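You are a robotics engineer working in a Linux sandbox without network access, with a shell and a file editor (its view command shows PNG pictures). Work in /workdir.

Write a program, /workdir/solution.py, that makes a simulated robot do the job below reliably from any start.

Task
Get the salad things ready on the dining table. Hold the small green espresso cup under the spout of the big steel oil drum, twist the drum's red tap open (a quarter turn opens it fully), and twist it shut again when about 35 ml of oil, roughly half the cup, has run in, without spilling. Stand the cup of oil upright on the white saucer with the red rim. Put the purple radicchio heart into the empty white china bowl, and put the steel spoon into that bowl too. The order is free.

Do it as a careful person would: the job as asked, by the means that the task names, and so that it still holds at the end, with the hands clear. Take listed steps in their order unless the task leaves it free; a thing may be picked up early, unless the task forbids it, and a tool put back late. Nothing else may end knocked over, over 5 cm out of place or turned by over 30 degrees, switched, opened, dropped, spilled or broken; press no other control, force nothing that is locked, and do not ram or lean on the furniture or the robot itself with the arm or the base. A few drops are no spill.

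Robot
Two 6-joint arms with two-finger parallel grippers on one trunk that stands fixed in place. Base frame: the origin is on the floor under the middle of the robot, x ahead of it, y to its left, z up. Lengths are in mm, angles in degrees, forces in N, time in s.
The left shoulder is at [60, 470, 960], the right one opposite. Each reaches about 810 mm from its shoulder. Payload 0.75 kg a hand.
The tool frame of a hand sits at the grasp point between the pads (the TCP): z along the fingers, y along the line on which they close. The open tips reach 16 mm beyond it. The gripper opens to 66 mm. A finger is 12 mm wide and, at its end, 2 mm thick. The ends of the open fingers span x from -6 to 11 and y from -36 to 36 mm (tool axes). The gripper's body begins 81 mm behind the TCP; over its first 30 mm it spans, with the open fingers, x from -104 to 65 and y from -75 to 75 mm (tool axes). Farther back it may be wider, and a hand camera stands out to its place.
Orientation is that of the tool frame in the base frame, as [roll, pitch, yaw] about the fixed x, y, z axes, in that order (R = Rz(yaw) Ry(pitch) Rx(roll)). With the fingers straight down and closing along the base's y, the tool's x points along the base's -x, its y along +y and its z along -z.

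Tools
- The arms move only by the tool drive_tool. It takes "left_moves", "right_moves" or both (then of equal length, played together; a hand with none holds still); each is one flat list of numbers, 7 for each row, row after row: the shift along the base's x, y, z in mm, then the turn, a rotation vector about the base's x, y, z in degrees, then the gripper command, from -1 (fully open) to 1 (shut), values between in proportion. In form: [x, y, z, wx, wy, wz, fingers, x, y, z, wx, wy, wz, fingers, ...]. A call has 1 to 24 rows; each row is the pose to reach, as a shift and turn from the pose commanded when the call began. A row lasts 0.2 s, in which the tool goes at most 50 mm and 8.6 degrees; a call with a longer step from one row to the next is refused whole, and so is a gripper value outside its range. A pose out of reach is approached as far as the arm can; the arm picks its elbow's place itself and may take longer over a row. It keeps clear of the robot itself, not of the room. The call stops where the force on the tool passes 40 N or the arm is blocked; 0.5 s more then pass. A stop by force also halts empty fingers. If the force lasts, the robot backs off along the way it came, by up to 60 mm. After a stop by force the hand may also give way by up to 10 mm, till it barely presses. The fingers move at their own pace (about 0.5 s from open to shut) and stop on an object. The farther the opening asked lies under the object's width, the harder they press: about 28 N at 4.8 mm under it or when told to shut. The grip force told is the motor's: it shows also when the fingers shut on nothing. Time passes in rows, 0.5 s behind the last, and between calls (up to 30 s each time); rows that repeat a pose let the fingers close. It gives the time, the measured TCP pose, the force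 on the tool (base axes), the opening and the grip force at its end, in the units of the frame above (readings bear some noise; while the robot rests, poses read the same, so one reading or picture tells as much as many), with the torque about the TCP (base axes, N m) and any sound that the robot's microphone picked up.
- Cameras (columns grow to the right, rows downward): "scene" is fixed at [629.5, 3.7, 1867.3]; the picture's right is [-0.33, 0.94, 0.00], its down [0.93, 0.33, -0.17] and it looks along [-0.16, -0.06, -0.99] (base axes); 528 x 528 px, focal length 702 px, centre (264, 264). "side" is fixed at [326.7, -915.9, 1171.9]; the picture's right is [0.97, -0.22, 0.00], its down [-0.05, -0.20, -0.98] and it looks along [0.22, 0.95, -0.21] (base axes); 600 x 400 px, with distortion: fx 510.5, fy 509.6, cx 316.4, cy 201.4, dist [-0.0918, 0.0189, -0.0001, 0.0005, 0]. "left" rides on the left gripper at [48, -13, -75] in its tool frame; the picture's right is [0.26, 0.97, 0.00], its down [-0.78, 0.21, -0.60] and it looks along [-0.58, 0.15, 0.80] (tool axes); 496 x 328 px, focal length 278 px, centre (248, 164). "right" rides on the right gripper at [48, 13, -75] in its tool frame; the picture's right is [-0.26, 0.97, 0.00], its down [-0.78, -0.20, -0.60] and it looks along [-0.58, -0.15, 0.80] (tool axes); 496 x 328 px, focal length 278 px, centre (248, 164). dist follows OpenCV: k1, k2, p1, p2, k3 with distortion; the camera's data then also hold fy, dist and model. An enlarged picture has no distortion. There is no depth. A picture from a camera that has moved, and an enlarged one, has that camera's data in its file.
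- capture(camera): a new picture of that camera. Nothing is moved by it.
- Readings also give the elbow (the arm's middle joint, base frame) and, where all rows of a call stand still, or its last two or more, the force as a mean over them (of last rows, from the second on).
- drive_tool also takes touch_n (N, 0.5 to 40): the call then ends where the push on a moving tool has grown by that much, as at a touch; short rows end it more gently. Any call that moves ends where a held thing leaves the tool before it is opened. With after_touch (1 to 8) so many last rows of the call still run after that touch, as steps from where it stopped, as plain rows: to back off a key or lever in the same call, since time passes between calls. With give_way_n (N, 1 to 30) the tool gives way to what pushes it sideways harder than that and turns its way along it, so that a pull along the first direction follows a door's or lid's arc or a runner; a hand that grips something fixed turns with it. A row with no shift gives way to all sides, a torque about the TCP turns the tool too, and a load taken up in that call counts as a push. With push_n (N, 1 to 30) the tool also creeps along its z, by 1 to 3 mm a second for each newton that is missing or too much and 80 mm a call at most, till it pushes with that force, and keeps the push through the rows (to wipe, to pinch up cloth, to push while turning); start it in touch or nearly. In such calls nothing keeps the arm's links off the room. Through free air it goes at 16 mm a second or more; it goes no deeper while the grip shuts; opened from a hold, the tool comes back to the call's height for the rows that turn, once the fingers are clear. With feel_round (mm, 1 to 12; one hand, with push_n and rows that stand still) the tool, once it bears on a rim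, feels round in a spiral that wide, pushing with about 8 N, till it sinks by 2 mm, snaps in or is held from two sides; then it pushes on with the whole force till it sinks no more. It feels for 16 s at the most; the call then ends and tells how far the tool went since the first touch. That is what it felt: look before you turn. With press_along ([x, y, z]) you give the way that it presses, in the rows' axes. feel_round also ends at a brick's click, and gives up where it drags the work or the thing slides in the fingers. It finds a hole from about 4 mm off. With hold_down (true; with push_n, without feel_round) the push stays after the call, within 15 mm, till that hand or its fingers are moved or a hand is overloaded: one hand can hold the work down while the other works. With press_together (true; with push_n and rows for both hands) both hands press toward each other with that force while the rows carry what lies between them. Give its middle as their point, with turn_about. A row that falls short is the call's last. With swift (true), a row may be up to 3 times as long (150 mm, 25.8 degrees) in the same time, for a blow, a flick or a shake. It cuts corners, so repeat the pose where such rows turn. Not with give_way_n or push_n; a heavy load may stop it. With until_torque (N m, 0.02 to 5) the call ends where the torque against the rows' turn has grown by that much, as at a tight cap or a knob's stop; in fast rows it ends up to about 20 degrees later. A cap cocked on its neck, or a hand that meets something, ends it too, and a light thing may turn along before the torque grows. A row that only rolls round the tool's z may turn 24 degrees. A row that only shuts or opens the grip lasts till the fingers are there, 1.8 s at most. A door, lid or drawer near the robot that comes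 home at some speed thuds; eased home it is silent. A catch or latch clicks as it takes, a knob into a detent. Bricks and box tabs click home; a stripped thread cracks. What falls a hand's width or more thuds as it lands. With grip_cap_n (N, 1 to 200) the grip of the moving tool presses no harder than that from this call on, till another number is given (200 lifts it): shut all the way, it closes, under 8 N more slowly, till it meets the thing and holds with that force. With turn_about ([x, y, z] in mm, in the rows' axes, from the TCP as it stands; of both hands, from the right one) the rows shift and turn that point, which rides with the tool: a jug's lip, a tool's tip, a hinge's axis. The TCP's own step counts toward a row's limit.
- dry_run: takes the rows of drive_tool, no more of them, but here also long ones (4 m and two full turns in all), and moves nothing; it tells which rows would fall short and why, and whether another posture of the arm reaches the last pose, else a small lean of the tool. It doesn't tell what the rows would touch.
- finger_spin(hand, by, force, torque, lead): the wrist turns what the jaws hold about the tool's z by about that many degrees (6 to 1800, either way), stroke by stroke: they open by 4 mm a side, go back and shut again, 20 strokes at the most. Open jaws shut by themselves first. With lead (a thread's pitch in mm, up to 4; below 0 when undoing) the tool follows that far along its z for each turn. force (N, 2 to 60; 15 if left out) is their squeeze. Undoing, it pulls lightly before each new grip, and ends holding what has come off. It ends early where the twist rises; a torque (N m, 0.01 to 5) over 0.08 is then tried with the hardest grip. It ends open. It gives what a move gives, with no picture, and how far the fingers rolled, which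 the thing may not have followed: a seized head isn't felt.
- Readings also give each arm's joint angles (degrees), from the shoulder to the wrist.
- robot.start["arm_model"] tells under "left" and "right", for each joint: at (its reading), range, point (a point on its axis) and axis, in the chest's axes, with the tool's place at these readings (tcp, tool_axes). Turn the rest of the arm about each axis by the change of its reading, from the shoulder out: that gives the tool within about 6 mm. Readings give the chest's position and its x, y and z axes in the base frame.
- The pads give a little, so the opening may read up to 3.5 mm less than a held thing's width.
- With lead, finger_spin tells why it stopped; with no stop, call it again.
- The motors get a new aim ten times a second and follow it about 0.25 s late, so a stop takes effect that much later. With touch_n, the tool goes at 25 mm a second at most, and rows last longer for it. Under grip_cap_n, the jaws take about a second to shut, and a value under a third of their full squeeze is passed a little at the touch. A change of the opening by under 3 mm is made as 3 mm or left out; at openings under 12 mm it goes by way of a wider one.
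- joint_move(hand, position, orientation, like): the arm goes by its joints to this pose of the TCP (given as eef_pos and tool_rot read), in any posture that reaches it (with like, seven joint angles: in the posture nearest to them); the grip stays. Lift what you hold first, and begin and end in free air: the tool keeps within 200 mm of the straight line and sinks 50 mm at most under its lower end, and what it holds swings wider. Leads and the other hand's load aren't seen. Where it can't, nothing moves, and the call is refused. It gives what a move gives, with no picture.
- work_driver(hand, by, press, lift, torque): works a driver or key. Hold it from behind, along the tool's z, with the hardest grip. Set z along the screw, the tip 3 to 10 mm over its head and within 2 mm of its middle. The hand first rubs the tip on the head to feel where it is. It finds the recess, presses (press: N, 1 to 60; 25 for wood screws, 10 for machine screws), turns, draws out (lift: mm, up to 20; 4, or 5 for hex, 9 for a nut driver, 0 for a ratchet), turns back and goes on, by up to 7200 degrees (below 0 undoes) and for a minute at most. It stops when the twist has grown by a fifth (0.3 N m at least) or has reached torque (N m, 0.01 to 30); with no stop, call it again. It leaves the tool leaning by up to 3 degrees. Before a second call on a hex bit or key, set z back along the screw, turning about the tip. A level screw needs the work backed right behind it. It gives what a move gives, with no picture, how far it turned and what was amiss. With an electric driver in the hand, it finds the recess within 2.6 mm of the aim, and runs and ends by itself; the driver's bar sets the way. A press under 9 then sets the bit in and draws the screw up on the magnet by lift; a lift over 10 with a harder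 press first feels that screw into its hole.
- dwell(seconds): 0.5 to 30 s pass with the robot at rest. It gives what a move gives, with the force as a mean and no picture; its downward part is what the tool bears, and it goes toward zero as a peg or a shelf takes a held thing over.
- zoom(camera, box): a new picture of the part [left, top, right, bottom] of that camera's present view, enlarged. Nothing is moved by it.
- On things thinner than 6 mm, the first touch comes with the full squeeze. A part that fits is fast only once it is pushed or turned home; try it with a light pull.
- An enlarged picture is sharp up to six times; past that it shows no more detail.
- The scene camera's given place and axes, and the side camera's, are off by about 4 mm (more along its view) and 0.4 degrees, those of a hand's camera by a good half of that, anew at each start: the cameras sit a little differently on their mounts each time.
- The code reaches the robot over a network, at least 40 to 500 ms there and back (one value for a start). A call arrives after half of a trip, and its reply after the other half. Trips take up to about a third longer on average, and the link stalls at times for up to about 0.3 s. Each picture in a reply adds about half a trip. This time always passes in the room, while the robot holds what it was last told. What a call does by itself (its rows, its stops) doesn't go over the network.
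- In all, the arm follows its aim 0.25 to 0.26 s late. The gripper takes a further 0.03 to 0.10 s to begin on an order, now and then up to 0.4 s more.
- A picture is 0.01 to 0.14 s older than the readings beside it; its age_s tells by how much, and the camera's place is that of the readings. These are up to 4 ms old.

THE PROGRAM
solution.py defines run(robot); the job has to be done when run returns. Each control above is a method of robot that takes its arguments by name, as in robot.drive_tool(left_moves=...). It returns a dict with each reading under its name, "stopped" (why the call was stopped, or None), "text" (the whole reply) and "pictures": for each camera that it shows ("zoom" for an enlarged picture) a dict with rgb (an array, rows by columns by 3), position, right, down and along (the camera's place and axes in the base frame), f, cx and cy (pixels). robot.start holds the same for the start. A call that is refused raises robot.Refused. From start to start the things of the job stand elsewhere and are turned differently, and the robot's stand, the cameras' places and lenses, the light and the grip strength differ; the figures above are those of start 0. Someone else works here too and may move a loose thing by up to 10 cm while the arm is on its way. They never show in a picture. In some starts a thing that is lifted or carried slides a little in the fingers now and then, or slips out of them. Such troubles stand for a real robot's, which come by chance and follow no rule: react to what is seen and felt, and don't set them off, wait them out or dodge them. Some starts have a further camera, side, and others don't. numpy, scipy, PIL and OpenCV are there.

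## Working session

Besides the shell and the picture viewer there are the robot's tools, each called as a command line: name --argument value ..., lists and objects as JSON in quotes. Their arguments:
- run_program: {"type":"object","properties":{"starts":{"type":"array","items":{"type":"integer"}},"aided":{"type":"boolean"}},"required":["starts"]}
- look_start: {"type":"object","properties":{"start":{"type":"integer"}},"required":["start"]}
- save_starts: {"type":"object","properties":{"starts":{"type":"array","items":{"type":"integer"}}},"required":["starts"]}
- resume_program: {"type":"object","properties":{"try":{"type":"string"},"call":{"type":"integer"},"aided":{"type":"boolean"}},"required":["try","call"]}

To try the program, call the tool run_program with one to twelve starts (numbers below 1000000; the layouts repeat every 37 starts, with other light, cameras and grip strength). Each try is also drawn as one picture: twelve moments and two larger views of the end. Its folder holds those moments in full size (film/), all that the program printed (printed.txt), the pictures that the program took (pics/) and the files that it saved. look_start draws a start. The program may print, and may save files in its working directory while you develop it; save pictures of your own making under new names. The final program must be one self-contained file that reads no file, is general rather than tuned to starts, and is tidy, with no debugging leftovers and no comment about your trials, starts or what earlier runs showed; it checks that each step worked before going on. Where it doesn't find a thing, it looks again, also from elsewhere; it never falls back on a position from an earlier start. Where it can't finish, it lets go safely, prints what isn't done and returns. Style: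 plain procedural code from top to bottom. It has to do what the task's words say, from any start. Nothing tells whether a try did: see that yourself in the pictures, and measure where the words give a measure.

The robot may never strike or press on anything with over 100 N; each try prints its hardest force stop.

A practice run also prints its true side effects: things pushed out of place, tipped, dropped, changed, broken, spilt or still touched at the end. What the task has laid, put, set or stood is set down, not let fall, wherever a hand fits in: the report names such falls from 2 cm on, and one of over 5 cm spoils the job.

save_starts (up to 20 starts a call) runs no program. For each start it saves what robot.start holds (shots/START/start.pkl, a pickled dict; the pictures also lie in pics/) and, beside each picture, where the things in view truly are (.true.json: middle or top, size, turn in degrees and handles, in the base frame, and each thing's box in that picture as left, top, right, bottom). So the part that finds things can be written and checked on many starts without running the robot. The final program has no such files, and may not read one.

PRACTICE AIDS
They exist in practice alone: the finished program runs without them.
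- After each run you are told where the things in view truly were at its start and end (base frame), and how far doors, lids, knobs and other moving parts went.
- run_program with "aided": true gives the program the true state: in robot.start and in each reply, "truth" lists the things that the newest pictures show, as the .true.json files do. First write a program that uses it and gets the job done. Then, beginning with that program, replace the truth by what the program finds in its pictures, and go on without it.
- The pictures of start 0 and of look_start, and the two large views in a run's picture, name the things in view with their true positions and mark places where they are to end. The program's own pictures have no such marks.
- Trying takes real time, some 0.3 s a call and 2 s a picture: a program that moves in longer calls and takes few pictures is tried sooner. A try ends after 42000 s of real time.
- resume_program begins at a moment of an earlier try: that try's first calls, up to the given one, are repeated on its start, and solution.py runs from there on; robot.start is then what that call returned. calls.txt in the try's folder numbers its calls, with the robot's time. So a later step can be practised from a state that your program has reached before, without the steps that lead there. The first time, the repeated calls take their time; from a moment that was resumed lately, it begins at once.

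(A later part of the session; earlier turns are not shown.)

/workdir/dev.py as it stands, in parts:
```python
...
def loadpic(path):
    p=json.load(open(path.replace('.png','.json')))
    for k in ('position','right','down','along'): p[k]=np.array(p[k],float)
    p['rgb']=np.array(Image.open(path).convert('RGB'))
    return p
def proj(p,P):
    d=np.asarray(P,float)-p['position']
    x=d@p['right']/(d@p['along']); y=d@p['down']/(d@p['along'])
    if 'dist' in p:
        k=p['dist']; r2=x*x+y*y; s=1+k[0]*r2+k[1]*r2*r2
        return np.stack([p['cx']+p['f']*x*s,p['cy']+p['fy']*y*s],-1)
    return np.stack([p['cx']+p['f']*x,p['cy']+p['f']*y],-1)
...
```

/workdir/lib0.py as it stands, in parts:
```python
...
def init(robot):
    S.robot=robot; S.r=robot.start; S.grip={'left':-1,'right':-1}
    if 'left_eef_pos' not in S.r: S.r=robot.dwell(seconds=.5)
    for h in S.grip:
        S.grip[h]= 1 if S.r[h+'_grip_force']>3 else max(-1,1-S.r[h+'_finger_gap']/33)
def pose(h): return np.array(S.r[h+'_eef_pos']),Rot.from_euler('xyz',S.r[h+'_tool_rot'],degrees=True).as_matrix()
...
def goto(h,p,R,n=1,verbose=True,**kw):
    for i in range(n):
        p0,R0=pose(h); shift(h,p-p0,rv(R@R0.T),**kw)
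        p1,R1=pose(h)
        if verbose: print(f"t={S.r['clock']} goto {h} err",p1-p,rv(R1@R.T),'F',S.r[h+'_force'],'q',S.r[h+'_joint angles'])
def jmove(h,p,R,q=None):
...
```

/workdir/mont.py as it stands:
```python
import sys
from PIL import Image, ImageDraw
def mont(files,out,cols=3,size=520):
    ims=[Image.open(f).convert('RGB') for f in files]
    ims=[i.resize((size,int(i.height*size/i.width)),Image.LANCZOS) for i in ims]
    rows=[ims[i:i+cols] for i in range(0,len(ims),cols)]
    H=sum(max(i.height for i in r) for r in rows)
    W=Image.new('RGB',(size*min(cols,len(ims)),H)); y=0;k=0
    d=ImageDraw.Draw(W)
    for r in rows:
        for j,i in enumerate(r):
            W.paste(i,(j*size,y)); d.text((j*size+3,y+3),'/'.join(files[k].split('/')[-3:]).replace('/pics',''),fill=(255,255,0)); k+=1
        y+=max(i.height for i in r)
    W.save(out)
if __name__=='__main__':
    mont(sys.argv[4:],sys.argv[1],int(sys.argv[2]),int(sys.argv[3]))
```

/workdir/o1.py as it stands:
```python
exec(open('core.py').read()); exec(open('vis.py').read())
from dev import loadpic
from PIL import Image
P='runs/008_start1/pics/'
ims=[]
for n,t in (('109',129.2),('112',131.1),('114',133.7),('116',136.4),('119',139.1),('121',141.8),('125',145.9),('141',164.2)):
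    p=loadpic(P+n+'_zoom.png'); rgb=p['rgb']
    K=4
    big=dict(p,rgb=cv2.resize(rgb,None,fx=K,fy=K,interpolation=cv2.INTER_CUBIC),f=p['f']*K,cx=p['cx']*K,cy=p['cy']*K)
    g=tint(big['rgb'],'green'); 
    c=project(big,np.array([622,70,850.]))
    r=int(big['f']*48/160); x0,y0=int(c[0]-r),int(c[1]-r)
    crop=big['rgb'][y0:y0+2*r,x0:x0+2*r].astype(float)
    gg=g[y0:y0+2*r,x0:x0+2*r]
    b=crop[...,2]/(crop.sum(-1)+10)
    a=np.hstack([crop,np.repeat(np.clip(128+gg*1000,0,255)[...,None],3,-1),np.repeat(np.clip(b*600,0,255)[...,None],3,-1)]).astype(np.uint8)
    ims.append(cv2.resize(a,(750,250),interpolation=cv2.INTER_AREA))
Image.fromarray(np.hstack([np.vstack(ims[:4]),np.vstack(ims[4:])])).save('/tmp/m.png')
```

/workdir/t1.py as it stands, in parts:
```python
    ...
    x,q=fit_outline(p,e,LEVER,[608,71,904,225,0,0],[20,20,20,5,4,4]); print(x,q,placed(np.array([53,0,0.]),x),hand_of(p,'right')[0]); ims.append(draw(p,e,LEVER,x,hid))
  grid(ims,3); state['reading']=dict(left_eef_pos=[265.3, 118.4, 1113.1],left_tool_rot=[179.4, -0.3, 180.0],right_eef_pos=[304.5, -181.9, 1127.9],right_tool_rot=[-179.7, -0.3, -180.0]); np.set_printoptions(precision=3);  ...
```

View /tmp/m.png

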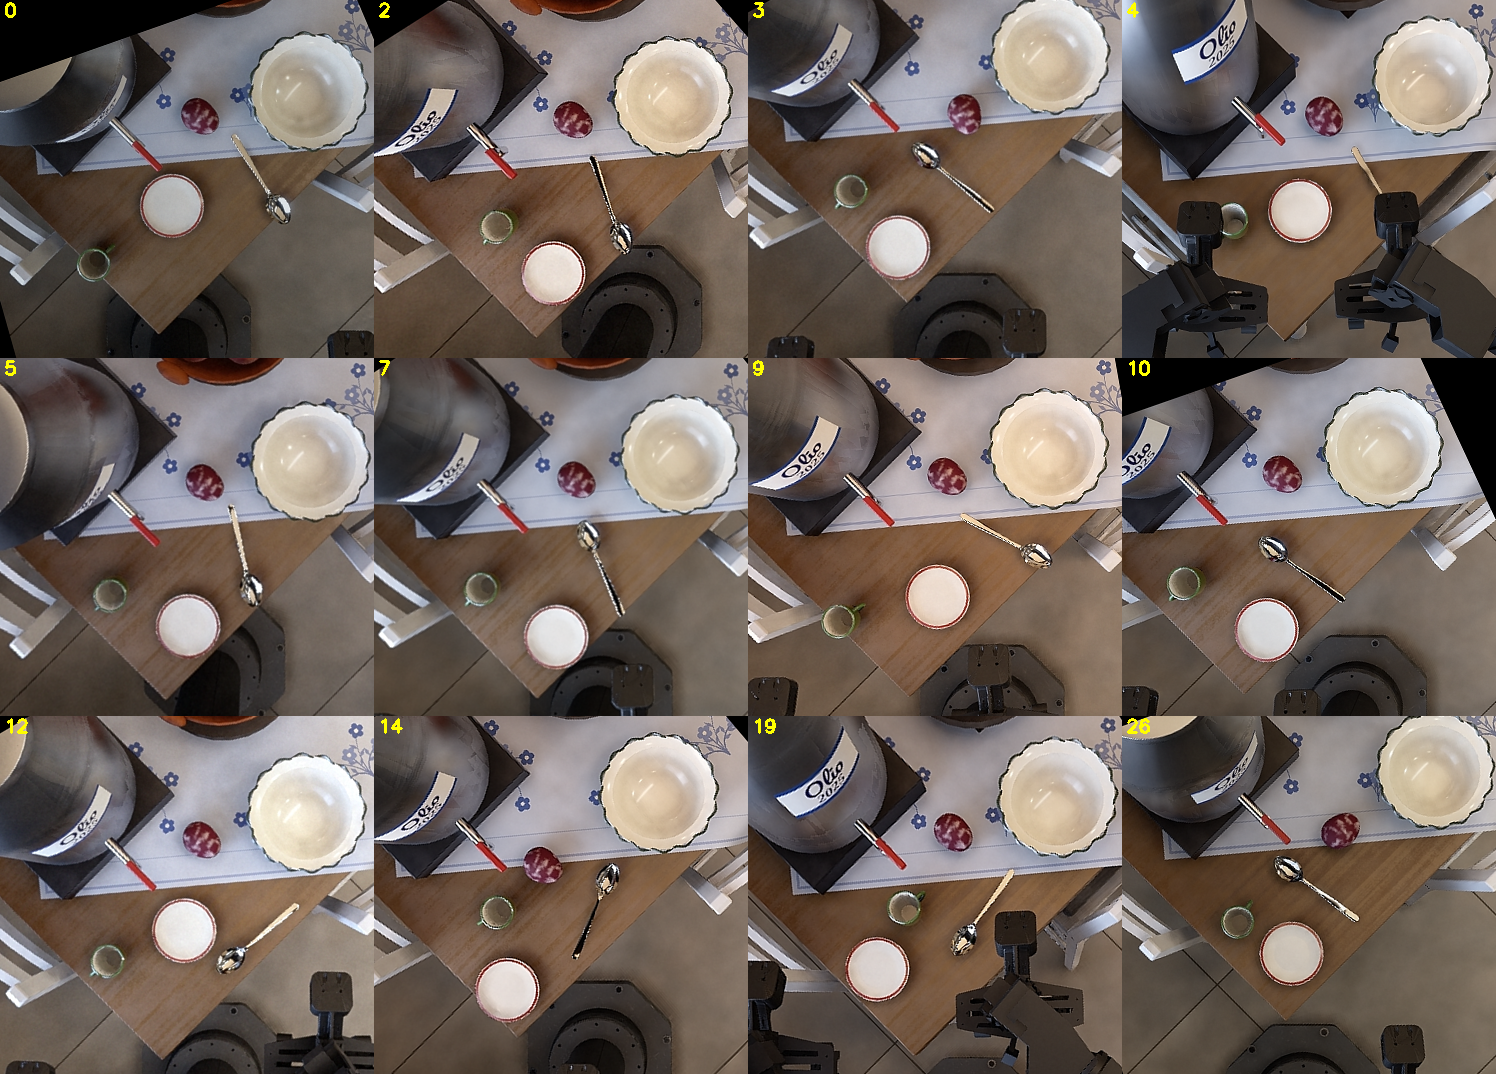

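```bash
cd /workdir && mkdir -p src old && mv e?.py g2.py lib0.py t1.py t2.py o1.py old/ 2>/dev/null; cat > src/a_motion.py <<'EOF'
"""Put the radicchio and the spoon into the bowl, fill the cup at the oil tap and stand it on the saucer.

Lengths are in mm and angles in degrees. A thing's pose is [x, y, z, yaw, tilt about x, tilt about y].
"""
import cv2
import numpy as np
from scipy.optimize import least_squares
from scipy.signal import fftconvolve
from scipy.spatial.transform import Rotation

UP = np.array([0.0, 0.0, 1.0])
TABLE = 790.0
SHOULDER = {"left": np.array([60.0, 470.0, 960.0]), "right": np.array([60.0, -470.0, 960.0])}
MIRROR = {"left": -1.0, "right": 1.0}
UPPER_ARM, FOREARM, WRIST, ELBOW_KINK = 305.85, 300.0, 199.7, 11.23
DEAD_BAND = np.array([0.16, 1.2, 0.0, 0.42, 0.2, 0.3, 0.2])
USUAL_SAG = np.array([0.0, 1.0, 0.0, 0.4, 0.0, 0.1, 0.0])
PARKED = np.array([10.0, -30.0, 0.0, 125.0, 0.0, 50.0, 0.0])
WIDE = 66.0

arms = {}
things = {}


class Unfinished(Exception):
    """A step that could not be done."""


# Geometry

def unit(v):
    v = np.asarray(v, float)
    return v / np.maximum(np.linalg.norm(v, axis=-1, keepdims=True), 1e-9)


def length(v):
    return np.linalg.norm(v, axis=-1)


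def dot(a, b):
    return np.sum(a * b, axis=-1)


def turn(rotation_vector):
    return Rotation.from_rotvec(rotation_vector, degrees=True).as_matrix()


def turn_of(matrix):
    return Rotation.from_matrix(matrix).as_rotvec(degrees=True)


def euler(order, *angles):
    angles = np.stack(np.broadcast_arrays(*angles), -1).astype(float)
    matrices = Rotation.from_euler(order, angles.reshape(-1, len(order)), degrees=True).as_matrix()
    return matrices.reshape(angles.shape[:-1] + (3, 3))


def level(heading):
    h = np.radians(heading)
    return np.stack([np.cos(h), np.sin(h), np.zeros_like(h)], -1)


def heading_of(v):
    return np.degrees(np.arctan2(v[..., 1], v[..., 0]))


def wrap(angle):
    return (angle + 180.0) % 360.0 - 180.0


def grid(*values):
    return np.stack(np.meshgrid(*values, indexing="ij"), -1).reshape(-1, len(values)).astype(float)


def ring(radius, z, count=36):
    return radius * level(np.arange(count) * 360.0 / count) + z * UP


def axes_of(x):
    return turn([x[4], x[5], 0]) @ turn([0, 0, x[3]])


def placed(points, x):
    return np.asarray(points, float) @ axes_of(x).T + x[:3]


def spread(points, origin, axes):
    return origin[..., None, :] + points @ np.swapaxes(axes, -1, -2)


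def tool_axes(heading, dip, roll=0.0):
    """Tool frames whose fingers point along a heading and dip below level; at roll 0 the camera is underneath."""
    return euler("ZYZ", heading, 90.0 + np.asarray(dip), roll)


# Arms

def arm_pose(hand, q):
    q = np.moveaxis(q, -1, 0)
    side = MIRROR[hand]
    upper, fore = (euler("ZY", side * q[0], q[1] + bend) for bend in (ELBOW_KINK, q[3]))
    axes = fore @ euler("ZYZ", side * q[4], q[5], side * q[6])
    return SHOULDER[hand] + UPPER_ARM * upper[..., 2] + FOREARM * fore[..., 2] + WRIST * axes[..., 2], axes


def arm_joints(hand, tcp, axes, like=None):
    """Joint angles for tool poses, the wrist near that of like; a pose too far away leaves the elbow straight."""
    side = MIRROR[hand]
    fingers = axes[..., 2]
    for _ in range(1 if like is None else 3):
        wrist = tcp - WRIST * fingers - SHOULDER[hand]
        span = np.clip(length(wrist), 100.0, UPPER_ARM + FOREARM - 0.01)
        rise = np.arccos((UPPER_ARM ** 2 + span ** 2 - FOREARM ** 2) / (2 * UPPER_ARM * span))
        bend = np.degrees(rise + np.arcsin(np.clip(UPPER_ARM * np.sin(rise) / FOREARM, -1, 1)))
        lean = np.degrees(np.arctan2(length(wrist[..., :2]), wrist[..., 2]) - rise)
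        fore = euler("ZY", heading_of(wrist), lean + bend)
        inner = np.swapaxes(fore, -1, -2) @ axes
        before, steady = (0.0, 0.0) if like is None else (side * like[4], 0.003)
        off = (inner[..., 0, 2] + 1j * inner[..., 1, 2]) * np.exp(-1j * np.radians(before))
        twist = before + np.angle(off ** 2 + steady, deg=True) / 2
        inner = np.swapaxes(euler("ZY", twist, 0.0), -1, -2) @ inner
        pitch = np.degrees(np.arctan2(inner[..., 0, 2], inner[..., 2, 2]))
        roll = np.degrees(np.arctan2(inner[..., 1, 0], inner[..., 1, 1]))
        fingers = (fore @ euler("ZY", twist, pitch))[..., 2]
    if like is None:
        flip = np.abs(twist) + np.abs(roll) > 180
        twist, pitch, roll = wrap(twist + 180 * flip), np.where(flip, -pitch, pitch), wrap(roll + 180 * flip)
    else:
        roll = side * like[6] + wrap(roll - side * like[6])
    return np.stack([side * heading_of(wrist), lean - ELBOW_KINK, 0 * lean, bend + ELBOW_KINK,
                     side * twist, pitch, side * roll], -1)


def joint_room(q):
    """Degrees left before the nearest joint limit; the elbow's is where the arm is nearly straight."""
    q = np.moveaxis(q, -1, 0)
    return np.min([69.5 - q[1], (q[3] - 18) / 2, (170 - np.abs(q[4])) / 3, (100 - np.abs(q[5])) / 3,
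                   (170 - np.abs(q[6])) / 3], 0)


def take_readings(reply):
    for hand, arm in arms.items():
        arm["tcp"] = np.array(reply[hand + "_eef_pos"], float)
        arm["axes"] = Rotation.from_euler("xyz", reply[hand + "_tool_rot"], degrees=True).as_matrix()
        arm["joints"] = arm_joints(hand, arm["tcp"], arm["axes"], reply[hand + "_joint angles"])
        arm["gap"] = reply[hand + "_finger_gap"]


def pose(hand):
    return arms[hand]["tcp"], arms[hand]["axes"]


def drive(robot, hand, aims, widths=None, **options):
    """Command joint angles and finger openings, one set a row, in as few calls as may be; false when stopped."""
    arm = arms[hand]
    widths = np.broadcast_to(arm["width"] if widths is None else widths, len(aims))
    steps = []
    for before, aim, width in zip([arm["aim"], *aims], aims, widths):
        (a, from_axes), (b, to_axes) = arm_pose(hand, before), arm_pose(hand, aim)
        parts = int(max(length(b - a) / 46, length(turn_of(to_axes @ from_axes.T)) / 7)) + 1
        steps += [(before + (aim - before) * (k + 1) / parts, width) for k in range(parts)]
    while steps:
        tcp, axes = arm_pose(hand, arm["aim"])
        rows = []
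        while steps and len(rows) < 24 and (not rows or length(rows[-1][3:6]) < 70):
            arm["aim"], arm["width"] = steps.pop(0)
            row_tcp, row_axes = arm_pose(hand, arm["aim"])
            rows.append(np.r_[row_tcp - tcp, turn_of(row_axes @ axes.T), np.clip(1 - 2 * arm["width"] / WIDE, -1, 1)])
        reply = robot.drive_tool(**{hand + "_moves": np.ravel(rows).tolist()}, **options)
        take_readings(reply)
        if reply["stopped"]:
            arm["aim"] = arm["joints"] - arm["sag"]
            return False
    arm["aim"] = arm_joints(hand, *arm_pose(hand, arm["aim"]), arm["joints"])
    return True


def follow(robot, hand, path, widths=None, free=True):
    """Go through joint angles, leading each joint by its friction and its sag; the sag is learnt in free air."""
    arm = arms[hand]
    first = last = arm["joints"]
    lead = np.clip(arm["aim"] + arm["sag"] - first, -DEAD_BAND, DEAD_BAND)
    aims = []
    for q in path:
        lead = np.clip(lead + 25 * (q - last), -DEAD_BAND, DEAD_BAND)
        aims.append(q + lead - arm["sag"])
        last = q
    if not drive(robot, hand, aims, widths):
        return False
    if free:
        behind = arm["aim"] - arm["joints"]
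        sliding = (np.abs(lead) == DEAD_BAND) & ((arm["joints"] - first) * np.sign(lead) > 0.1)
        lead = np.where(sliding, lead, np.clip(behind + arm["sag"], -DEAD_BAND, DEAD_BAND))
        arm["sag"] = np.clip(lead - behind, -4, 4) * [1, 1, 0, 1, 0, 1, 0]
    return True


def eased(count):
    t = np.arange(1, count + 2)[:, None].clip(max=count) / count
    return t * t * (3 - 2 * t)


def line(hand, q, tcp, axes, step):
    """Joint angles along a straight line from q to a tool pose, at most step mm apart."""
    start, start_axes = arm_pose(hand, q)
    swing = turn_of(axes @ start_axes.T)
    path = []
    for t in eased(int(1.5 * max(length(tcp - start) / step, length(swing) / min(6.0, step / 2.5))) + 2):
        q = arm_joints(hand, start + t * (tcp - start), turn(t * swing) @ start_axes, q)
        path.append(q)
    return np.array(path)


def move(robot, hand, tcp, axes=None, step=25.0, within=None, width=None, free=True):
    """Move in a straight line, correcting until within that many mm; false when stopped."""
    arm = arms[hand]
    axes = arm["axes"] if axes is None else axes
    for _ in range(4 if within else 1):
        path = line(hand, arm["joints"], tcp, axes, step)
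        widths = None if width is None else arm["width"] + eased(len(path) - 1)[:, 0] * (width - arm["width"])
        if not follow(robot, hand, path, widths, free):
            return False
        if within and length(arm["tcp"] - tcp) < within:
            break
    return True


def set_fingers(robot, hand, width, rows=4, **options):
    drive(robot, hand, [arms[hand]["aim"]] * rows, width, **options)
    return arms[hand]["gap"]


def swing_to(robot, hand, q):
    tcp, axes = arm_pose(hand, q)
    orientation = Rotation.from_matrix(axes).as_euler("xyz", degrees=True)
    take_readings(robot.joint_move(hand=hand, position=tcp.tolist(), orientation=orientation.tolist(), like=q.tolist()))
    arms[hand].update(aim=q, sag=USUAL_SAG)
EOF
python - <<'EOF'
exec(open('/workdir/src/a_motion.py').read())
import time
rng=np.random.default_rng(0)
for hand in ('left','right'):
    q=np.c_[rng.uniform(0,70,2000),rng.uniform(-30,68,2000),np.zeros(2000),rng.uniform(25,130,2000),rng.uniform(-170,170,2000),rng.uniform(-95,95,2000),rng.uniform(-170,170,2000)]
    P,R=arm_pose(hand,q); t=time.time(); q2=arm_joints(hand,P,R); print(time.time()-t)
    P2,R2=arm_pose(hand,q2); print(np.percentile(length(P2-P),[50,99,100]),np.abs(R2-R).max())
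    e=[]
    t=time.time()
    for i in range(300):
        q3=arm_joints(hand,P[i],R[i],q[i]+[0,0,0,0,3,0,-3]); P3,R3=arm_pose(hand,q3); e.append([length(P3-P[i]),length(turn_of(R3@R[i].T)),np.abs(q3-q[i]).max()])
    print((time.time()-t)/300,np.percentile(e,[50,99,100],axis=0))
print(arm_pose('left',np.array([59.7, 11.4, 0.0, 65.0, 0.0, 104.3, 59.7])),arm_pose('left',PARKED)[0])
EOF
```

```text
0.00596308708190918
[1.27105749e-13 4.58286294e-13 5.79691404e-13] 1.609823385706477e-15
0.0004257893562316895 [[2.75161697e-07 1.25292913e-02 2.67403685e-02]
 [3.62870827e-02 6.64327726e-02 1.78870751e+02]
 [8.76678620e-02 2.93892182e-01 1.82484765e+02]]
0.004864215850830078
[1.27105749e-13 4.55634664e-13 4.85670384e-13] 1.609823385706477e-15
0.00038782040278116864 [[3.28949801e-07 1.31929333e-02 2.84017555e-02]
 [5.89180302e-02 7.07385071e-02 4.76531943e+00]
 [9.60861369e-02 2.62392937e-01 1.80055803e+02]]
(array([ 265.25854671,  118.7420954 , 1113.15980173]), array([[-9.99981003e-01,  3.25094913e-05, -6.16381440e-03],
       [-3.25094913e-05,  9.99944367e-01,  1.05481042e-02],
       [ 6.16381440e-03,  1.05481042e-02, -9.99925370e-01]])) [ 370.20289369  415.30286035 1059.85285894]
```

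```bash
cd /workdir && python - <<'EOF'
s=open('src/a_motion.py').read()
s=s.replace('''    arm["aim"] = arm_joints(hand, *arm_pose(hand, arm["aim"]), arm["joints"])
    return True
''','''    if np.abs(arm["aim"] - arm["joints"]).max() > 45:
        arm["aim"] = arm_joints(hand, *arm_pose(hand, arm["aim"]), arm["joints"])
    return True
''')
open('src/a_motion.py','w').write(s)
EOF
cat > e8.py <<'EOF'
np.set_printoptions(precision=1,suppress=True,linewidth=200)
def project(picture, points):
    d = points - picture["position"]
    depth = np.maximum(d @ picture["along"], 1.0)
    return np.stack([picture["cx"] + picture["f"] * (d @ picture["right"]) / depth,
                     picture["cy"] + picture["f"] * (d @ picture["down"]) / depth], -1)
def zoomat(robot,cam,c,rad):
    view=robot.start['pictures'][cam]
    rows, columns = view["rgb"].shape[:2]
    reach = max(view["f"] * rad / length(c - view["position"]),20)
    u, v = np.clip(project(view, c), reach, [columns - reach, rows - reach])
    return robot.zoom(camera=cam, box=[int(u - reach), int(v - reach), int(u + reach), int(v + reach)])
def hover(robot,hand,tcp,axes):
    q=arm_joints(hand,tcp,axes); a=arms[hand]
    follow(robot,hand,a['joints']+eased(18)*(q-a['joints'])); print('travel',a['tcp']-tcp,a['joints'],a['sag'])
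    for k in range(3):
        move(robot,hand,tcp,axes); print('  fix',a['tcp']-tcp,turn_of(a['axes']@axes.T),a['sag'])
    robot.capture(camera=hand)
def run(robot):
    for h in SHOULDER: arms[h]={'width':WIDE}
    take_readings(robot.start)
    T={t['name']:t for t in robot.start['truth']}
    for h in SHOULDER: swing_to(robot,h,PARKED); print(arms[h]['joints'])
    robot.capture(camera='scene')
    for n,r in (('spoon',105),('china bowl',115),('saucer',70),('radicchio heart',60),('espresso cup',60)):
        for cam in ('scene','side'): zoomat(robot,cam,np.array(T[n]['centre']),r)
    c=np.array(T['radicchio heart']['centre']); R=tool_axes(40.,38.)
    hover(robot,'right',c-R[:,2]*70+[0,0,20],R)
    hover(robot,'right',c-R[:,2]*55,R)
    hover(robot,'right',c-R[:,2]*100+[0,0,100],R)
    c=np.array(T['china bowl']['centre']); R=tool_axes(24.,55.)
    hover(robot,'right',c+[-30,-10,110],R)
    c=np.array(T['spoon']['centre']); y=T['spoon']['yaw']; az=heading_of(c-SHOULDER['right']); y=y if abs(wrap(y-az))<90 else y+180
    R=tool_axes(y+0.,70.)
    hover(robot,'right',c+[0,0,130]-R[:,2]*20,R)
    hover(robot,'right',c-R[:,2]*70,R)
    move(robot,'right',c+[0,0,150],R)
    swing_to(robot,'right',PARKED)
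    c=np.array(T['espresso cup']['centre']); R=tool_axes(-40.,35.)
    hover(robot,'left',c-R[:,2]*110+[0,0,40],R)
    hover(robot,'left',c-R[:,2]*70+[0,0,14],R)
    move(robot,'left',c-R[:,2]*70+[0,0,80],R)
    c=np.array(T['saucer']['centre']); R=tool_axes(heading_of(c-SHOULDER['left']),35.)
    hover(robot,'left',c+[0,0,110],R)
EOF
cat src/a_motion.py e8.py > solution.py
```

```text
(no output)
```

run_program --starts '[7,0,12]' --aided true

```text
start 7: the program ran to its end; ended at 83 s after 61 calls; force stops 0; side effects: none; picture: runs/017_start7/film.png
truly, at the start (base frame, mm): espresso cup middle [460.0, 134.0, 816.0], turned 135.0 degrees; saucer middle [374.0, 2.0, 797.0], turned 114.0 degrees; radicchio heart middle [658.0, -35.0, 816.0], turned 135.0 degrees; china bowl middle [700.0, -219.0, 829.0], turned 135.0 degrees; spoon middle [499.0, -81.0, 799.0], turned 23.0 degrees; oil tap middle [592.0, 54.0, 904.0], turned to 0.0 degrees (shut 0.0, open 90.0)
truly, at the end (base frame, mm): espresso cup middle [460.0, 134.0, 816.0], turned 135.0 degrees; saucer middle [374.0, 2.0, 797.0], turned 114.0 degrees; radicchio heart middle [658.0, -35.0, 816.0], turned 135.0 degrees; china bowl middle [700.0, -219.0, 829.0], turned 135.0 degrees; spoon middle [499.0, -81.0, 799.0], turned 23.0 degrees; oil tap middle [592.0, 54.0, 904.0], turned to 0.0 degrees (shut 0.0, open 90.0); oil drum middle [718.0, 181.0, 1032.0], turned -45.0 degrees; board game box middle [743.0, 205.0, 816.0], turned 135.0 degrees
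truly, parts that move: oil tap turns from 0 (shut) to 90 (open) degrees: 0 at the start, 0 to 0 on the way, 0 at the end
  0.6 -0.1] [-0.   1.6  0.   0.6  0.  -0.2 -0. ]
  fix [-0.3  0.4  0.1] [-0.   0.2 -0.1] [ 0.   1.6  0.   0.4 -0.   0.1  0. ]
  fix [ 0.4 -0.7 -0.9] [ 0.2  0.  -0. ] [-0.1  1.6  0.   0.5  0.  -0.1 -0. ]
travel [-0.8 -0.  -1.9] [ 34.1  33.3   0.   71.8  12.1  23.8 -14.9] [-0.1  1.6  0.   0.6  0.   0.  -0. ]
  fix [-0.1  1.   0.5] [-0.1 -0.2  0.3] [-0.   1.7  0.   0.5  0.   0.  -0. ]
  fix [-0.3  0.4  0.6] [-0. -0.  0.] [ 0.   1.7  0.   0.5 -0.   0.   0. ]
  fix [ 0.2 -0.4  0.3] [ 0.2 -0.1  0.2] [-0.1  1.7  0.   0.7  0.  -0.2 -0. ]
travel [-0.1  1.2  2.4] [21.2 41.9  0.  55.5  1.8 47.8 -3.7] [ 0.1  1.7  0.   0.1 -0.   0.4  0. ]
  fix [ 0.6 -1.1 -1.9] [-0.1 -0.   0. ] [-0.   1.7  0.   0.2  0.   0.2 -0. ]
  fix [-0.1 -0.1  3.1] [-0.1  0.1  0. ] [-0.   1.7  0.  -0.3 -0.   0.8  0. ]
  fix [-0.2  0.1 -4. ] [ 0.2 -0.1 -0.1] [-0.   1.7  0.   0.6  0.  -0.2  0. ]
travel [-0.5 -1.3  0.5] [44.2 34.3  0.  63.  -8.  64.6 23.6] [-0.   1.7  0.   0.5 -0.   0.3  0. ]
  fix [-0.3  1.1 -0.8] [ 0.4 -0.   0.1] [-0.   1.7  0.   0.5  0.   0.3 -0. ]
  fix [-0.8  1.1  1.4] [0.2 0.1 0.1] [-0.   1.6  0.   0.5  0.   0.3 -0. ]
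  fix [ 1.1  0.1 -0.6] [ 0.4 -0.2  0.1] [-0.   1.5  0.   0.8  0.  -0.4 -0. ]
travel [0.1 0.8 2.4] [45.  35.7  0.  76.7 -9.9 49.5 27.4] [ 0.1  1.5  0.   0.4 -0.   0.2  0. ]
  fix [ 0.6 -0.1 -1.5] [ 0.1  0.2 -0.1] [-0.1  1.7  0.   0.3  0.   0.2 -0. ]
  fix [-2.  -0.7 -1.7] [-0.4  0.5 -0.2] [0.  1.8 0.  0.3 0.  0.2 0. ]
  fix [1.4 0.2 1.4] [ 0.3 -0.4 -0.1] [ 0.   1.8  0.   0.4 -0.  -0.3  0. ]
travel [ 0.2  0.2 -1.4] [ 39.9   2.1   0.  136.4  -0.9 -13.3   1. ] [-0.2  1.2  0.   0.4 -0.   0.1  0. ]
  fix [-0.2 -1.9  5.2] [-0.6 -0.5  0. ] [ 0.2  1.2  0.   0.3  0.  -0.  -0. ]
  fix [-0.6  1.2 -1.5] [0.4 0.1 0.1] [ 0.2  1.2  0.   0.4  0.  -0.  -0. ]
  fix [2.2 1.7 0.4] [-0.  -0.1  0.4] [-0.1  1.2  0.   0.4  0.  -0.1 -0. ]
travel [-2.  -2.3 -0.7] [ 40.4  15.    0.  131.2  -0.3 -20.8   0.1] [ 0.2  1.2  0.   0.3 -0.   0.5  0. ]
  fix [1.6 0.9 0.5] [-0.5 -0.2  0.3] [ 0.2  1.2  0.   0.3 -0.   0.4  0. ]
  fix [1.5 1.1 4.1] [-0.3 -0.2  0.4] [ 0.   1.2  0.   0.3  0.   0.5 -0. ]
  fix [ 0.7 -1.1  1.2] [-0.5 -0.3 -0.3] [-0.1  1.3  0.   0.3 -0.  -0.2  0. ]
travel [ 0.8  1.7 -4.2] [ 56.   22.9   0.  107.4   0.2  -4.6  -0.2] [ 0.   1.7  0.   0.2  0.   0.3 -0. ]
  fix [ 1.2 -0.4  5.9] [-0.6 -0.2  0.3] [ 0.   1.7  0.   0.2  0.   0.3 -0. ]
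  fix [ 0.5 -0.6  1.9] [-0.5 -0.3  0.1] [ 0.   1.6  0.   0.3  0.  -0.3  0. ]
  fix [-0.1  1.1 -0.8] [0.4 0.3 0.1] [ 0.   1.5  0.   0.3  0.  -0.3 -0. ]

start 0: the program ran to its end; ended at 89 s after 61 calls; force stops 0; side effects: none; picture: runs/017_start0/film.png
truly, at the start (base frame, mm): espresso cup middle [405.0, 144.0, 816.0], turned -47.0 degrees; saucer middle [497.0, 15.0, 797.0], turned -154.0 degrees; radicchio heart middle [658.0, -35.0, 816.0], turned 135.0 degrees; china bowl middle [700.0, -219.0, 829.0], turned 135.0 degrees; spoon middle [546.0, -146.0, 799.0], turned -149.0 degrees; oil tap middle [592.0, 55.0, 904.0], turned to 0.0 degrees (shut 0.0, open 90.0)
truly, at the end (base frame, mm): espresso cup middle [405.0, 144.0, 816.0], turned -47.0 degrees; saucer middle [497.0, 15.0, 797.0], turned -154.0 degrees; radicchio heart middle [658.0, -35.0, 816.0], turned 135.0 degrees; china bowl middle [700.0, -219.0, 829.0], turned 135.0 degrees; spoon middle [546.0, -146.0, 799.0], turned -149.0 degrees; oil tap middle [592.0, 55.0, 904.0], turned to 0.0 degrees (shut 0.0, open 90.0); oil drum middle [718.0, 181.0, 1032.0], turned -45.0 degrees; board game box middle [743.0, 205.0, 816.0], turned 135.0 degrees; peach middle [905.0, -31.0, 918.0], turned 40.0 degrees; peach middle [899.0, -109.0, 915.0], turned -85.0 degrees; oil drum lid middle [743.0, 206.0, 1214.0], turned -45.0 degrees; peach middle [933.0, -76.0, 968.0], turned -130.0 degrees
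truly, parts that move: oil tap turns from 0 (shut) to 90 (open) degrees: 0 at the start, 0 to 0 on the way, 0 at the end
3  0.1  0.1] [ 0.1  1.7  0.   0.6 -0.  -0.1  0. ]
  fix [ 0.8 -0.5  0. ] [-0.1  0.2  0. ] [ 0.   1.8  0.   0.3 -0.   0.3  0. ]
  fix [ 0.1 -0.8 -1.7] [-0. -0.  0.] [-0.   1.8  0.   0.5  0.   0.1 -0. ]
travel [ 0.1 -0.3  0.9] [ 34.2  33.2   0.   71.7  10.9  23.6 -13.6] [ 0.   1.8  0.   0.5 -0.   0.1  0. ]
  fix [ 0.4 -0.7  0.2] [ 0.2 -0.1 -0.1] [-0.1  1.7  0.   0.7  0.  -0.2 -0. ]
  fix [ 0.2 -0.1  2.4] [-0.1 -0.1  0. ] [-0.1  1.5  0.   0.5 -0.   0.2  0. ]
  fix [-0.6  0.6  0.3] [-0.  -0.3  0.3] [-0.1  1.4  0.   0.7  0.  -0.1 -0. ]
travel [ 0.1  0.4 -0.2] [21.  41.9  0.  55.9  2.4 47.4 -4.1] [-0.1  1.6  0.   0.4  0.   0.1 -0. ]
  fix [ 0.4 -0.6 -2.6] [-0.  -0.  -0.3] [-0.1  1.7  0.   0.4 -0.   0.1  0. ]
  fix [-0.7  0.8 -1. ] [-0.2  0.1 -0.1] [-0.1  1.8  0.   0.4 -0.   0.1  0. ]
  fix [0.3 1.  0.7] [-0.  -0.1 -0.1] [ 0.1  1.8  0.   0.4 -0.   0.1  0. ]
travel [-0.5 -1.9  0.8] [34.  32.4  0.  66.3 -1.4 61.4  3.7] [-0.   1.5  0.   0.9 -0.   0.   0. ]
  fix [1.6 1.  2.8] [ 0.2 -0.1 -0.1] [-0.   1.7  0.   0.1  0.   0.5  0. ]
  fix [-0.4  0.6 -1.9] [ 0.1 -0.1  0.2] [-0.   1.7  0.   0.5  0.  -0.   0. ]
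  fix [ 0.4 -0.1  1.8] [-0.2 -0.1 -0.1] [ 0.   1.7  0.   0.5 -0.  -0.   0. ]
travel [-0.3  0.3  0.7] [34.3 34.1  0.  80.  -1.8 45.8  4.1] [ 0.1  1.5  0.   0.7 -0.  -0.3  0. ]
  fix [ 0.2 -0.5  1.4] [-0.2  0.1  0.1] [ 0.1  1.5  0.   0.4 -0.   0.3 -0. ]
  fix [ 0.4  0.6 -0.7] [ 0.3 -0.  -0.3] [0.1 1.6 0.  0.4 0.  0.3 0. ]
  fix [ 0.6  0.1 -0.3] [-0.  -0.1 -0. ] [ 0.1  1.6  0.   0.4 -0.   0.2  0. ]
travel [0.9 0.2 0.5] [ 47.   -5.6   0.  145.8  20.9 -16.1 -16.3] [-0.2  1.   0.   0.3 -0.   0.1  0. ]
  fix [-0.6 -0.9  0. ] [-0.1  0.1 -0. ] [-0.1  1.   0.   0.3 -0.   0.1  0. ]
  fix [ 0.5  0.8 -0.1] [-0.2  0.   0.4] [-0.1  1.   0.   0.3  0.   0.1  0. ]
  fix [-0.6 -0.7 -0.4] [ 0.2 -0.   0. ] [-0.   1.   0.   0.3  0.   0.1 -0. ]
travel [-0.4  0.7 -2.1] [ 46.4   9.7   0.  141.5  12.1 -26.4  -7.3] [ 0.   1.3  0.   0.5  0.  -0.3 -0. ]
  fix [ 0.  -1.5  3.2] [-0.3 -0.1 -0.2] [ 0.   1.3  0.   0.5 -0.  -0.3  0. ]
  fix [0.7 0.  0.4] [-0.1  0.1  0.2] [ 0.   1.3  0.   0.4 -0.  -0.1  0. ]
  fix [ 0.1  0.1 -0.3] [ 0.  -0.   0.3] [ 0.2  1.3  0.   0.3  0.  -0.1 -0. ]
travel [-2.  -0.3 -1.8] [46.3 32.8  0.  89.7  3.5  2.2 -3.5] [ 0.1  1.3  0.   0.8  0.  -0.1 -0. ]
  fix [ 1.7 -0.1  0. ] [0.1 0.1 0.2] [ 0.1  1.5  0.   0.4 -0.   0.2  0. ]
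  fix [ 0.9  0.7 -0.3] [ 0.  -0.2  0.2] [ 0.1  1.6  0.   0.4 -0.   0.2  0. ]
  fix [ 0.2  0.7 -0.6] [0.3 0.  0.1] [ 0.1  1.6  0.   0.4 -0.   0.4  0. ]

start 12: the program ran to its end; ended at 94 s after 62 calls; force stops 0; side effects: none; picture: runs/017_start12/film.png
truly, at the start (base frame, mm): espresso cup middle [440.0, 133.0, 816.0], turned 128.0 degrees; saucer middle [496.0, -3.0, 797.0], turned -138.0 degrees; radicchio heart middle [658.0, -35.0, 816.0], turned 135.0 degrees; china bowl middle [700.0, -219.0, 829.0], turned 135.0 degrees; spoon middle [483.0, -136.0, 799.0], turned 130.0 degrees; oil tap middle [592.0, 54.0, 904.0], turned to 0.0 degrees (shut 0.0, open 90.0)
truly, at the end (base frame, mm): espresso cup middle [440.0, 133.0, 816.0], turned 128.0 degrees; saucer middle [496.0, -3.0, 797.0], turned -138.0 degrees; radicchio heart middle [658.0, -35.0, 816.0], turned 135.0 degrees; china bowl middle [700.0, -219.0, 829.0], turned 135.0 degrees; spoon middle [483.0, -136.0, 799.0], turned 130.0 degrees; oil tap middle [592.0, 54.0, 904.0], turned to 0.0 degrees (shut 0.0, open 90.0); oil drum middle [718.0, 181.0, 1032.0], turned -45.0 degrees; board game box middle [743.0, 205.0, 816.0], turned 135.0 degrees; peach middle [905.0, -31.0, 918.0], turned 40.0 degrees; peach middle [899.0, -109.0, 915.0], turned -85.0 degrees
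truly, parts that move: oil tap turns from 0 (shut) to 90 (open) degrees: 0 at the start, 0 to 0 on the way, 0 at the end
.   1.6  0.   0.5 -0.  -0.  -0. ]
  fix [-0.4  0.5 -0.6] [ 0.   0.2 -0.1] [-0.   1.6  0.   0.5 -0.   0.   0. ]
  fix [ 0.1 -1.  -1. ] [-0.   0.1 -0.1] [-0.1  1.6  0.   0.6  0.   0.   0. ]
travel [-0.1  0.8  0.4] [ 34.2  33.3   0.   71.7  11.9  23.5 -14.6] [-0.1  1.6  0.   0.6  0.  -0.  -0. ]
  fix [-0.1  0.5  0.5] [-0.  -0.   0.1] [-0.1  1.6  0.   0.5  0.   0.1 -0. ]
  fix [ 0.4 -0.8  0.6] [-0.1 -0.1 -0.1] [-0.1  1.6  0.   0.5 -0.   0.1  0. ]
  fix [-0.2  1.2  1.6] [ 0.  -0.5  0.1] [-0.1  1.6  0.   0.5 -0.  -0.3  0. ]
travel [-2.   0.2 -0.9] [21.2 41.8  0.  56.   2.  47.9 -3.9] [ 0.1  1.6  0.   0.3 -0.   0.5  0. ]
  fix [ 1.4 -0.8  0.2] [ 0.2 -0.2 -0.1] [-0.   1.6  0.   0.3  0.   0.2 -0. ]
  fix [-1.9  0.2 -1.9] [-0.4  0.6 -0. ] [ 0.1  1.6  0.   0.2 -0.   0.8  0. ]
  fix [ 1.8 -0.8  0.7] [ 0.1 -0.4 -0.1] [ 0.   1.7  0.   0.1 -0.   0.5 -0. ]
travel [-0.5  0.5  3.4] [ 46.3  40.6   0.   51.4 -19.8  89.8  96.6] [ 0.1  1.2  0.   0.4  0.   0.2 -0. ]
  fix [ 0.7 -1.9 -1.8] [-0.1  0.1 -0.2] [0.1 1.1 0.  0.8 0.  0.  0. ]
  fix [ 1.5  0.5 -1.6] [-0.1  0.1  0.1] [-0.   1.7  0.   0.8  0.   0.   0. ]
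  fix [1.1 2.1 3. ] [ 0.4 -0.4  0.2] [ 0.1  1.7  0.   0.2  0.   0.  -0. ]
travel [-0.7 -1.1 -0.3] [ 48.   44.8   0.   60.4 -20.2  78.5 102.8] [ 0.   1.5  0.   0.6  0.  -0.1  0. ]
  fix [ 0.4 -0.1  0.5] [-0.3  0.2 -0.3] [ 0.   1.8  0.   0.6  0.  -0.   0. ]
  fix [1.1 1.4 4.2] [ 0.4 -0.3 -0. ] [0.  1.8 0.  0.2 0.  0.2 0. ]
  fix [-0.6  1.   0.1] [ 0.2 -0.2  0.1] [ 0.1  1.7  0.   0.5 -0.  -0.2  0. ]
travel [ 0.  -0.8 -0.7] [ 43.3  -0.1   0.  139.3  11.3 -14.4  -9. ] [ 0.2  1.2  0.   0.3  0.  -0.1 -0. ]
  fix [0.6 1.2 4.7] [-0.3 -0.4 -0.1] [-0.2  1.2  0.   0.4 -0.  -0.1  0. ]
  fix [-0.2 -0.6  1. ] [-0.1  0.1  0. ] [-0.1  1.1  0.   0.3  0.   0.2 -0. ]
  fix [-0.8 -0.4 -0.2] [-0.3 -0.  -0.1] [-0.   1.1  0.   0.5 -0.  -0.2  0. ]
travel [-0.3 -0.8 -1.3] [ 42.9  13.5   0.  134.3   6.2 -22.8  -4. ] [ 0.1  1.4  0.   0.4  0.  -0.3 -0. ]
  fix [0.2 0.2 3.2] [-0.  -0.1 -0.2] [-0.1  1.4  0.   0.4 -0.  -0.3  0. ]
  fix [-1.5  0.3  0. ] [ 0.1  0.2 -0.1] [ 0.   1.1  0.   0.4 -0.  -0.   0. ]
  fix [ 0.4  0.1 -0.2] [ 0.2 -0.  -0.2] [ 0.   1.1  0.   0.3 -0.   0.1 -0. ]
travel [ 0.6  1.9 -5.2] [47.2 35.2  0.  85.6 -1.4  4.5  1.4] [ 0.1  1.5  0.   0.4 -0.   0.2  0. ]
  fix [-0.3  0.1 -0.2] [ 0.1  0.2 -0.3] [ 0.1  1.5  0.   0.4  0.   0.5 -0. ]
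  fix [ 0.6 -0.9  2. ] [-0.4 -0.3 -0.2] [ 0.   1.5  0.   0.3  0.   0.5 -0. ]
  fix [ 0.3 -0.4  1.4] [-0.4 -0.1 -0. ] [-0.   1.5  0.   0.3  0.   0.  -0. ]
```

```bash
cd /workdir && P=runs/017_start7/pics; ls $P | grep png | tr '\n' ' '; python mont.py /tmp/m.png 4 380 $(ls $P/*zoom.png)
```

```text
000_left.png 000_right.png 000_scene.png 000_side.png 003_scene.png 004_zoom.png 005_zoom.png 006_zoom.png 007_zoom.png 008_zoom.png 009_zoom.png 010_zoom.png 011_zoom.png 012_zoom.png 013_zoom.png 019_right.png 025_right.png 031_right.png 037_right.png 043_right.png 049_right.png 058_left.png 064_left.png 072_left.png 
```

View /tmp/m.png

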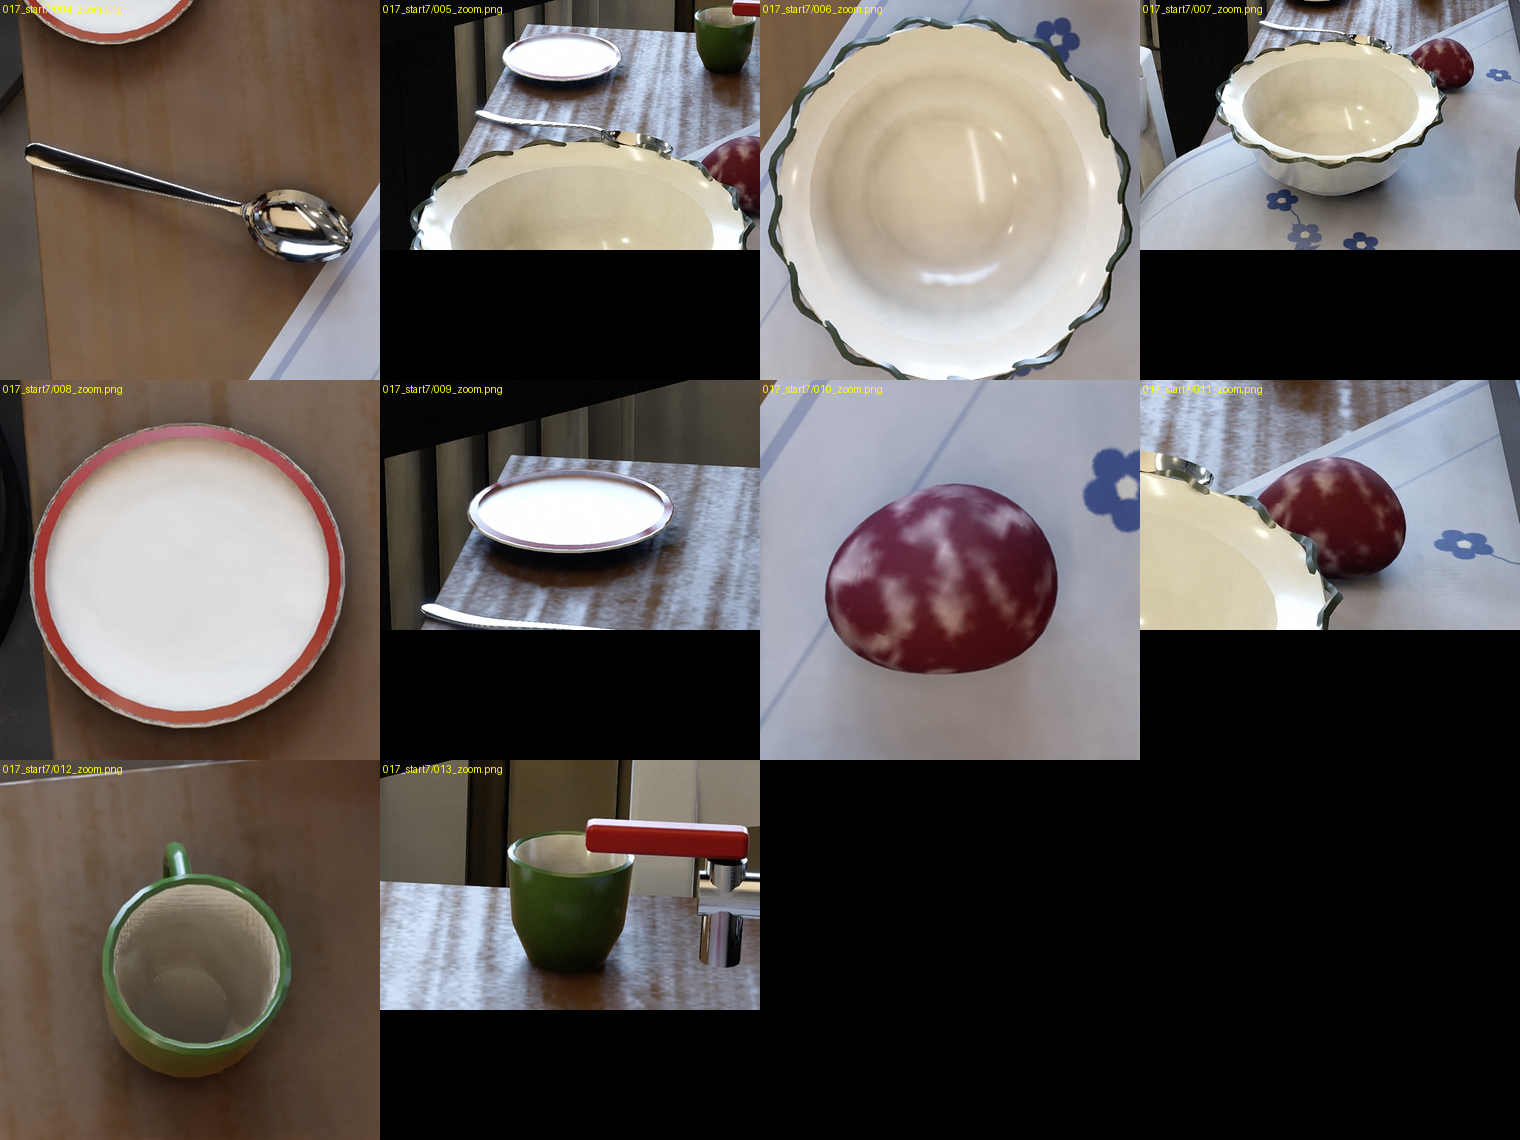

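```bash
cd /workdir && python mont.py /tmp/m2.png 5 310 $(for s in 7 0 12; do ls runs/017_start$s/pics/*.png | grep -E '0[1-9][0-9]_(right|left)' | sed -n '1p;4,6p;8p'; done)
cat > m1.py <<'EOF'
from dev import *
import glob
def rect(p,c,yaw,z,hw,hh,s):
    a=np.radians(yaw); ex=np.array([np.cos(a),np.sin(a),0]); ey=np.array([-np.sin(a),np.cos(a),0])
    X,Y=np.meshgrid(np.arange(-hw,hw,1/s),np.arange(hh,-hh,-1/s))
    uv=proj(p,np.array([c[0],c[1],z])+X[...,None]*ex+Y[...,None]*ey).astype(np.float32)
    im=cv2.remap(p['rgb'],uv[...,0]-.5,uv[...,1]-.5,cv2.INTER_CUBIC)
    return gridon(im,hw,hh,s)
def gridon(im,hw,hh,s):
    for x in range(-(hw//10)*10,hw,10):
        for y in range(-(hh//10)*10,hh,10):
            cv2.circle(im,(int((x+hw)*s),int((hh-y)*s)),2 if x%50==0 and y%50==0 else 1,(0,255,255) if x and y else (255,0,255),-1)
    return im
def elev(p,c,z,hw,hh,s,yaw=None):
    d=np.array([c[0],c[1],0])-p['position']*[1,1,0]; d/=np.linalg.norm(d); ex=np.array([d[1],-d[0],0])
    if yaw is not None: ex=np.array([np.cos(np.radians(yaw)),np.sin(np.radians(yaw)),0])
    X,Y=np.meshgrid(np.arange(-hw,hw,1/s),np.arange(hh,-hh,-1/s))
    uv=proj(p,np.array([c[0],c[1],z])+X[...,None]*ex+Y[...,None]*np.array([0,0,1.])).astype(np.float32)
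    return gridon(cv2.remap(p['rgb'],uv[...,0]-.5,uv[...,1]-.5,cv2.INTER_CUBIC),hw,hh,s)
L=lambda s,n: loadpic(f'runs/017_start{s}/pics/{n:03d}_zoom.png')
M=np.zeros((1300,1540,3),np.uint8)
def put(im,x,y): M[y:y+im.shape[0],x:x+im.shape[1]]=im
put(rect(L(7,4),(499,-81),23,800,110,35,3.5),0,0); put(rect(L(12,4),(483,-136),130,800,110,35,3.5),770,0)
put(elev(L(0,5),(546,-146),800,110,35,3.5,-149),0,245); put(elev(L(12,5),(483,-136),800,110,35,3.5,130),770,245)
put(rect(L(0,6),(700,-219),0,860,110,110,2.5),0,490); put(elev(L(0,7),(700,-219),830,110,55,2.5),550,490); put(elev(L(12,7),(700,-219),830,110,55,2.5),550,765)
put(rect(L(0,10),(658,-35),45,816,50,50,4),1100,490); put(rect(L(0,8),(497,15),0,804,70,70,2.9),1100,890)
put(elev(L(0,11),(658,-35),816,50,35,3.5),0,1045); put(elev(L(0,9),(497,15),800,70,30,4),400,1045)
Image.fromarray(M).save('/tmp/m.png')
EOF
python m1.py
```

```text
(no output)
```

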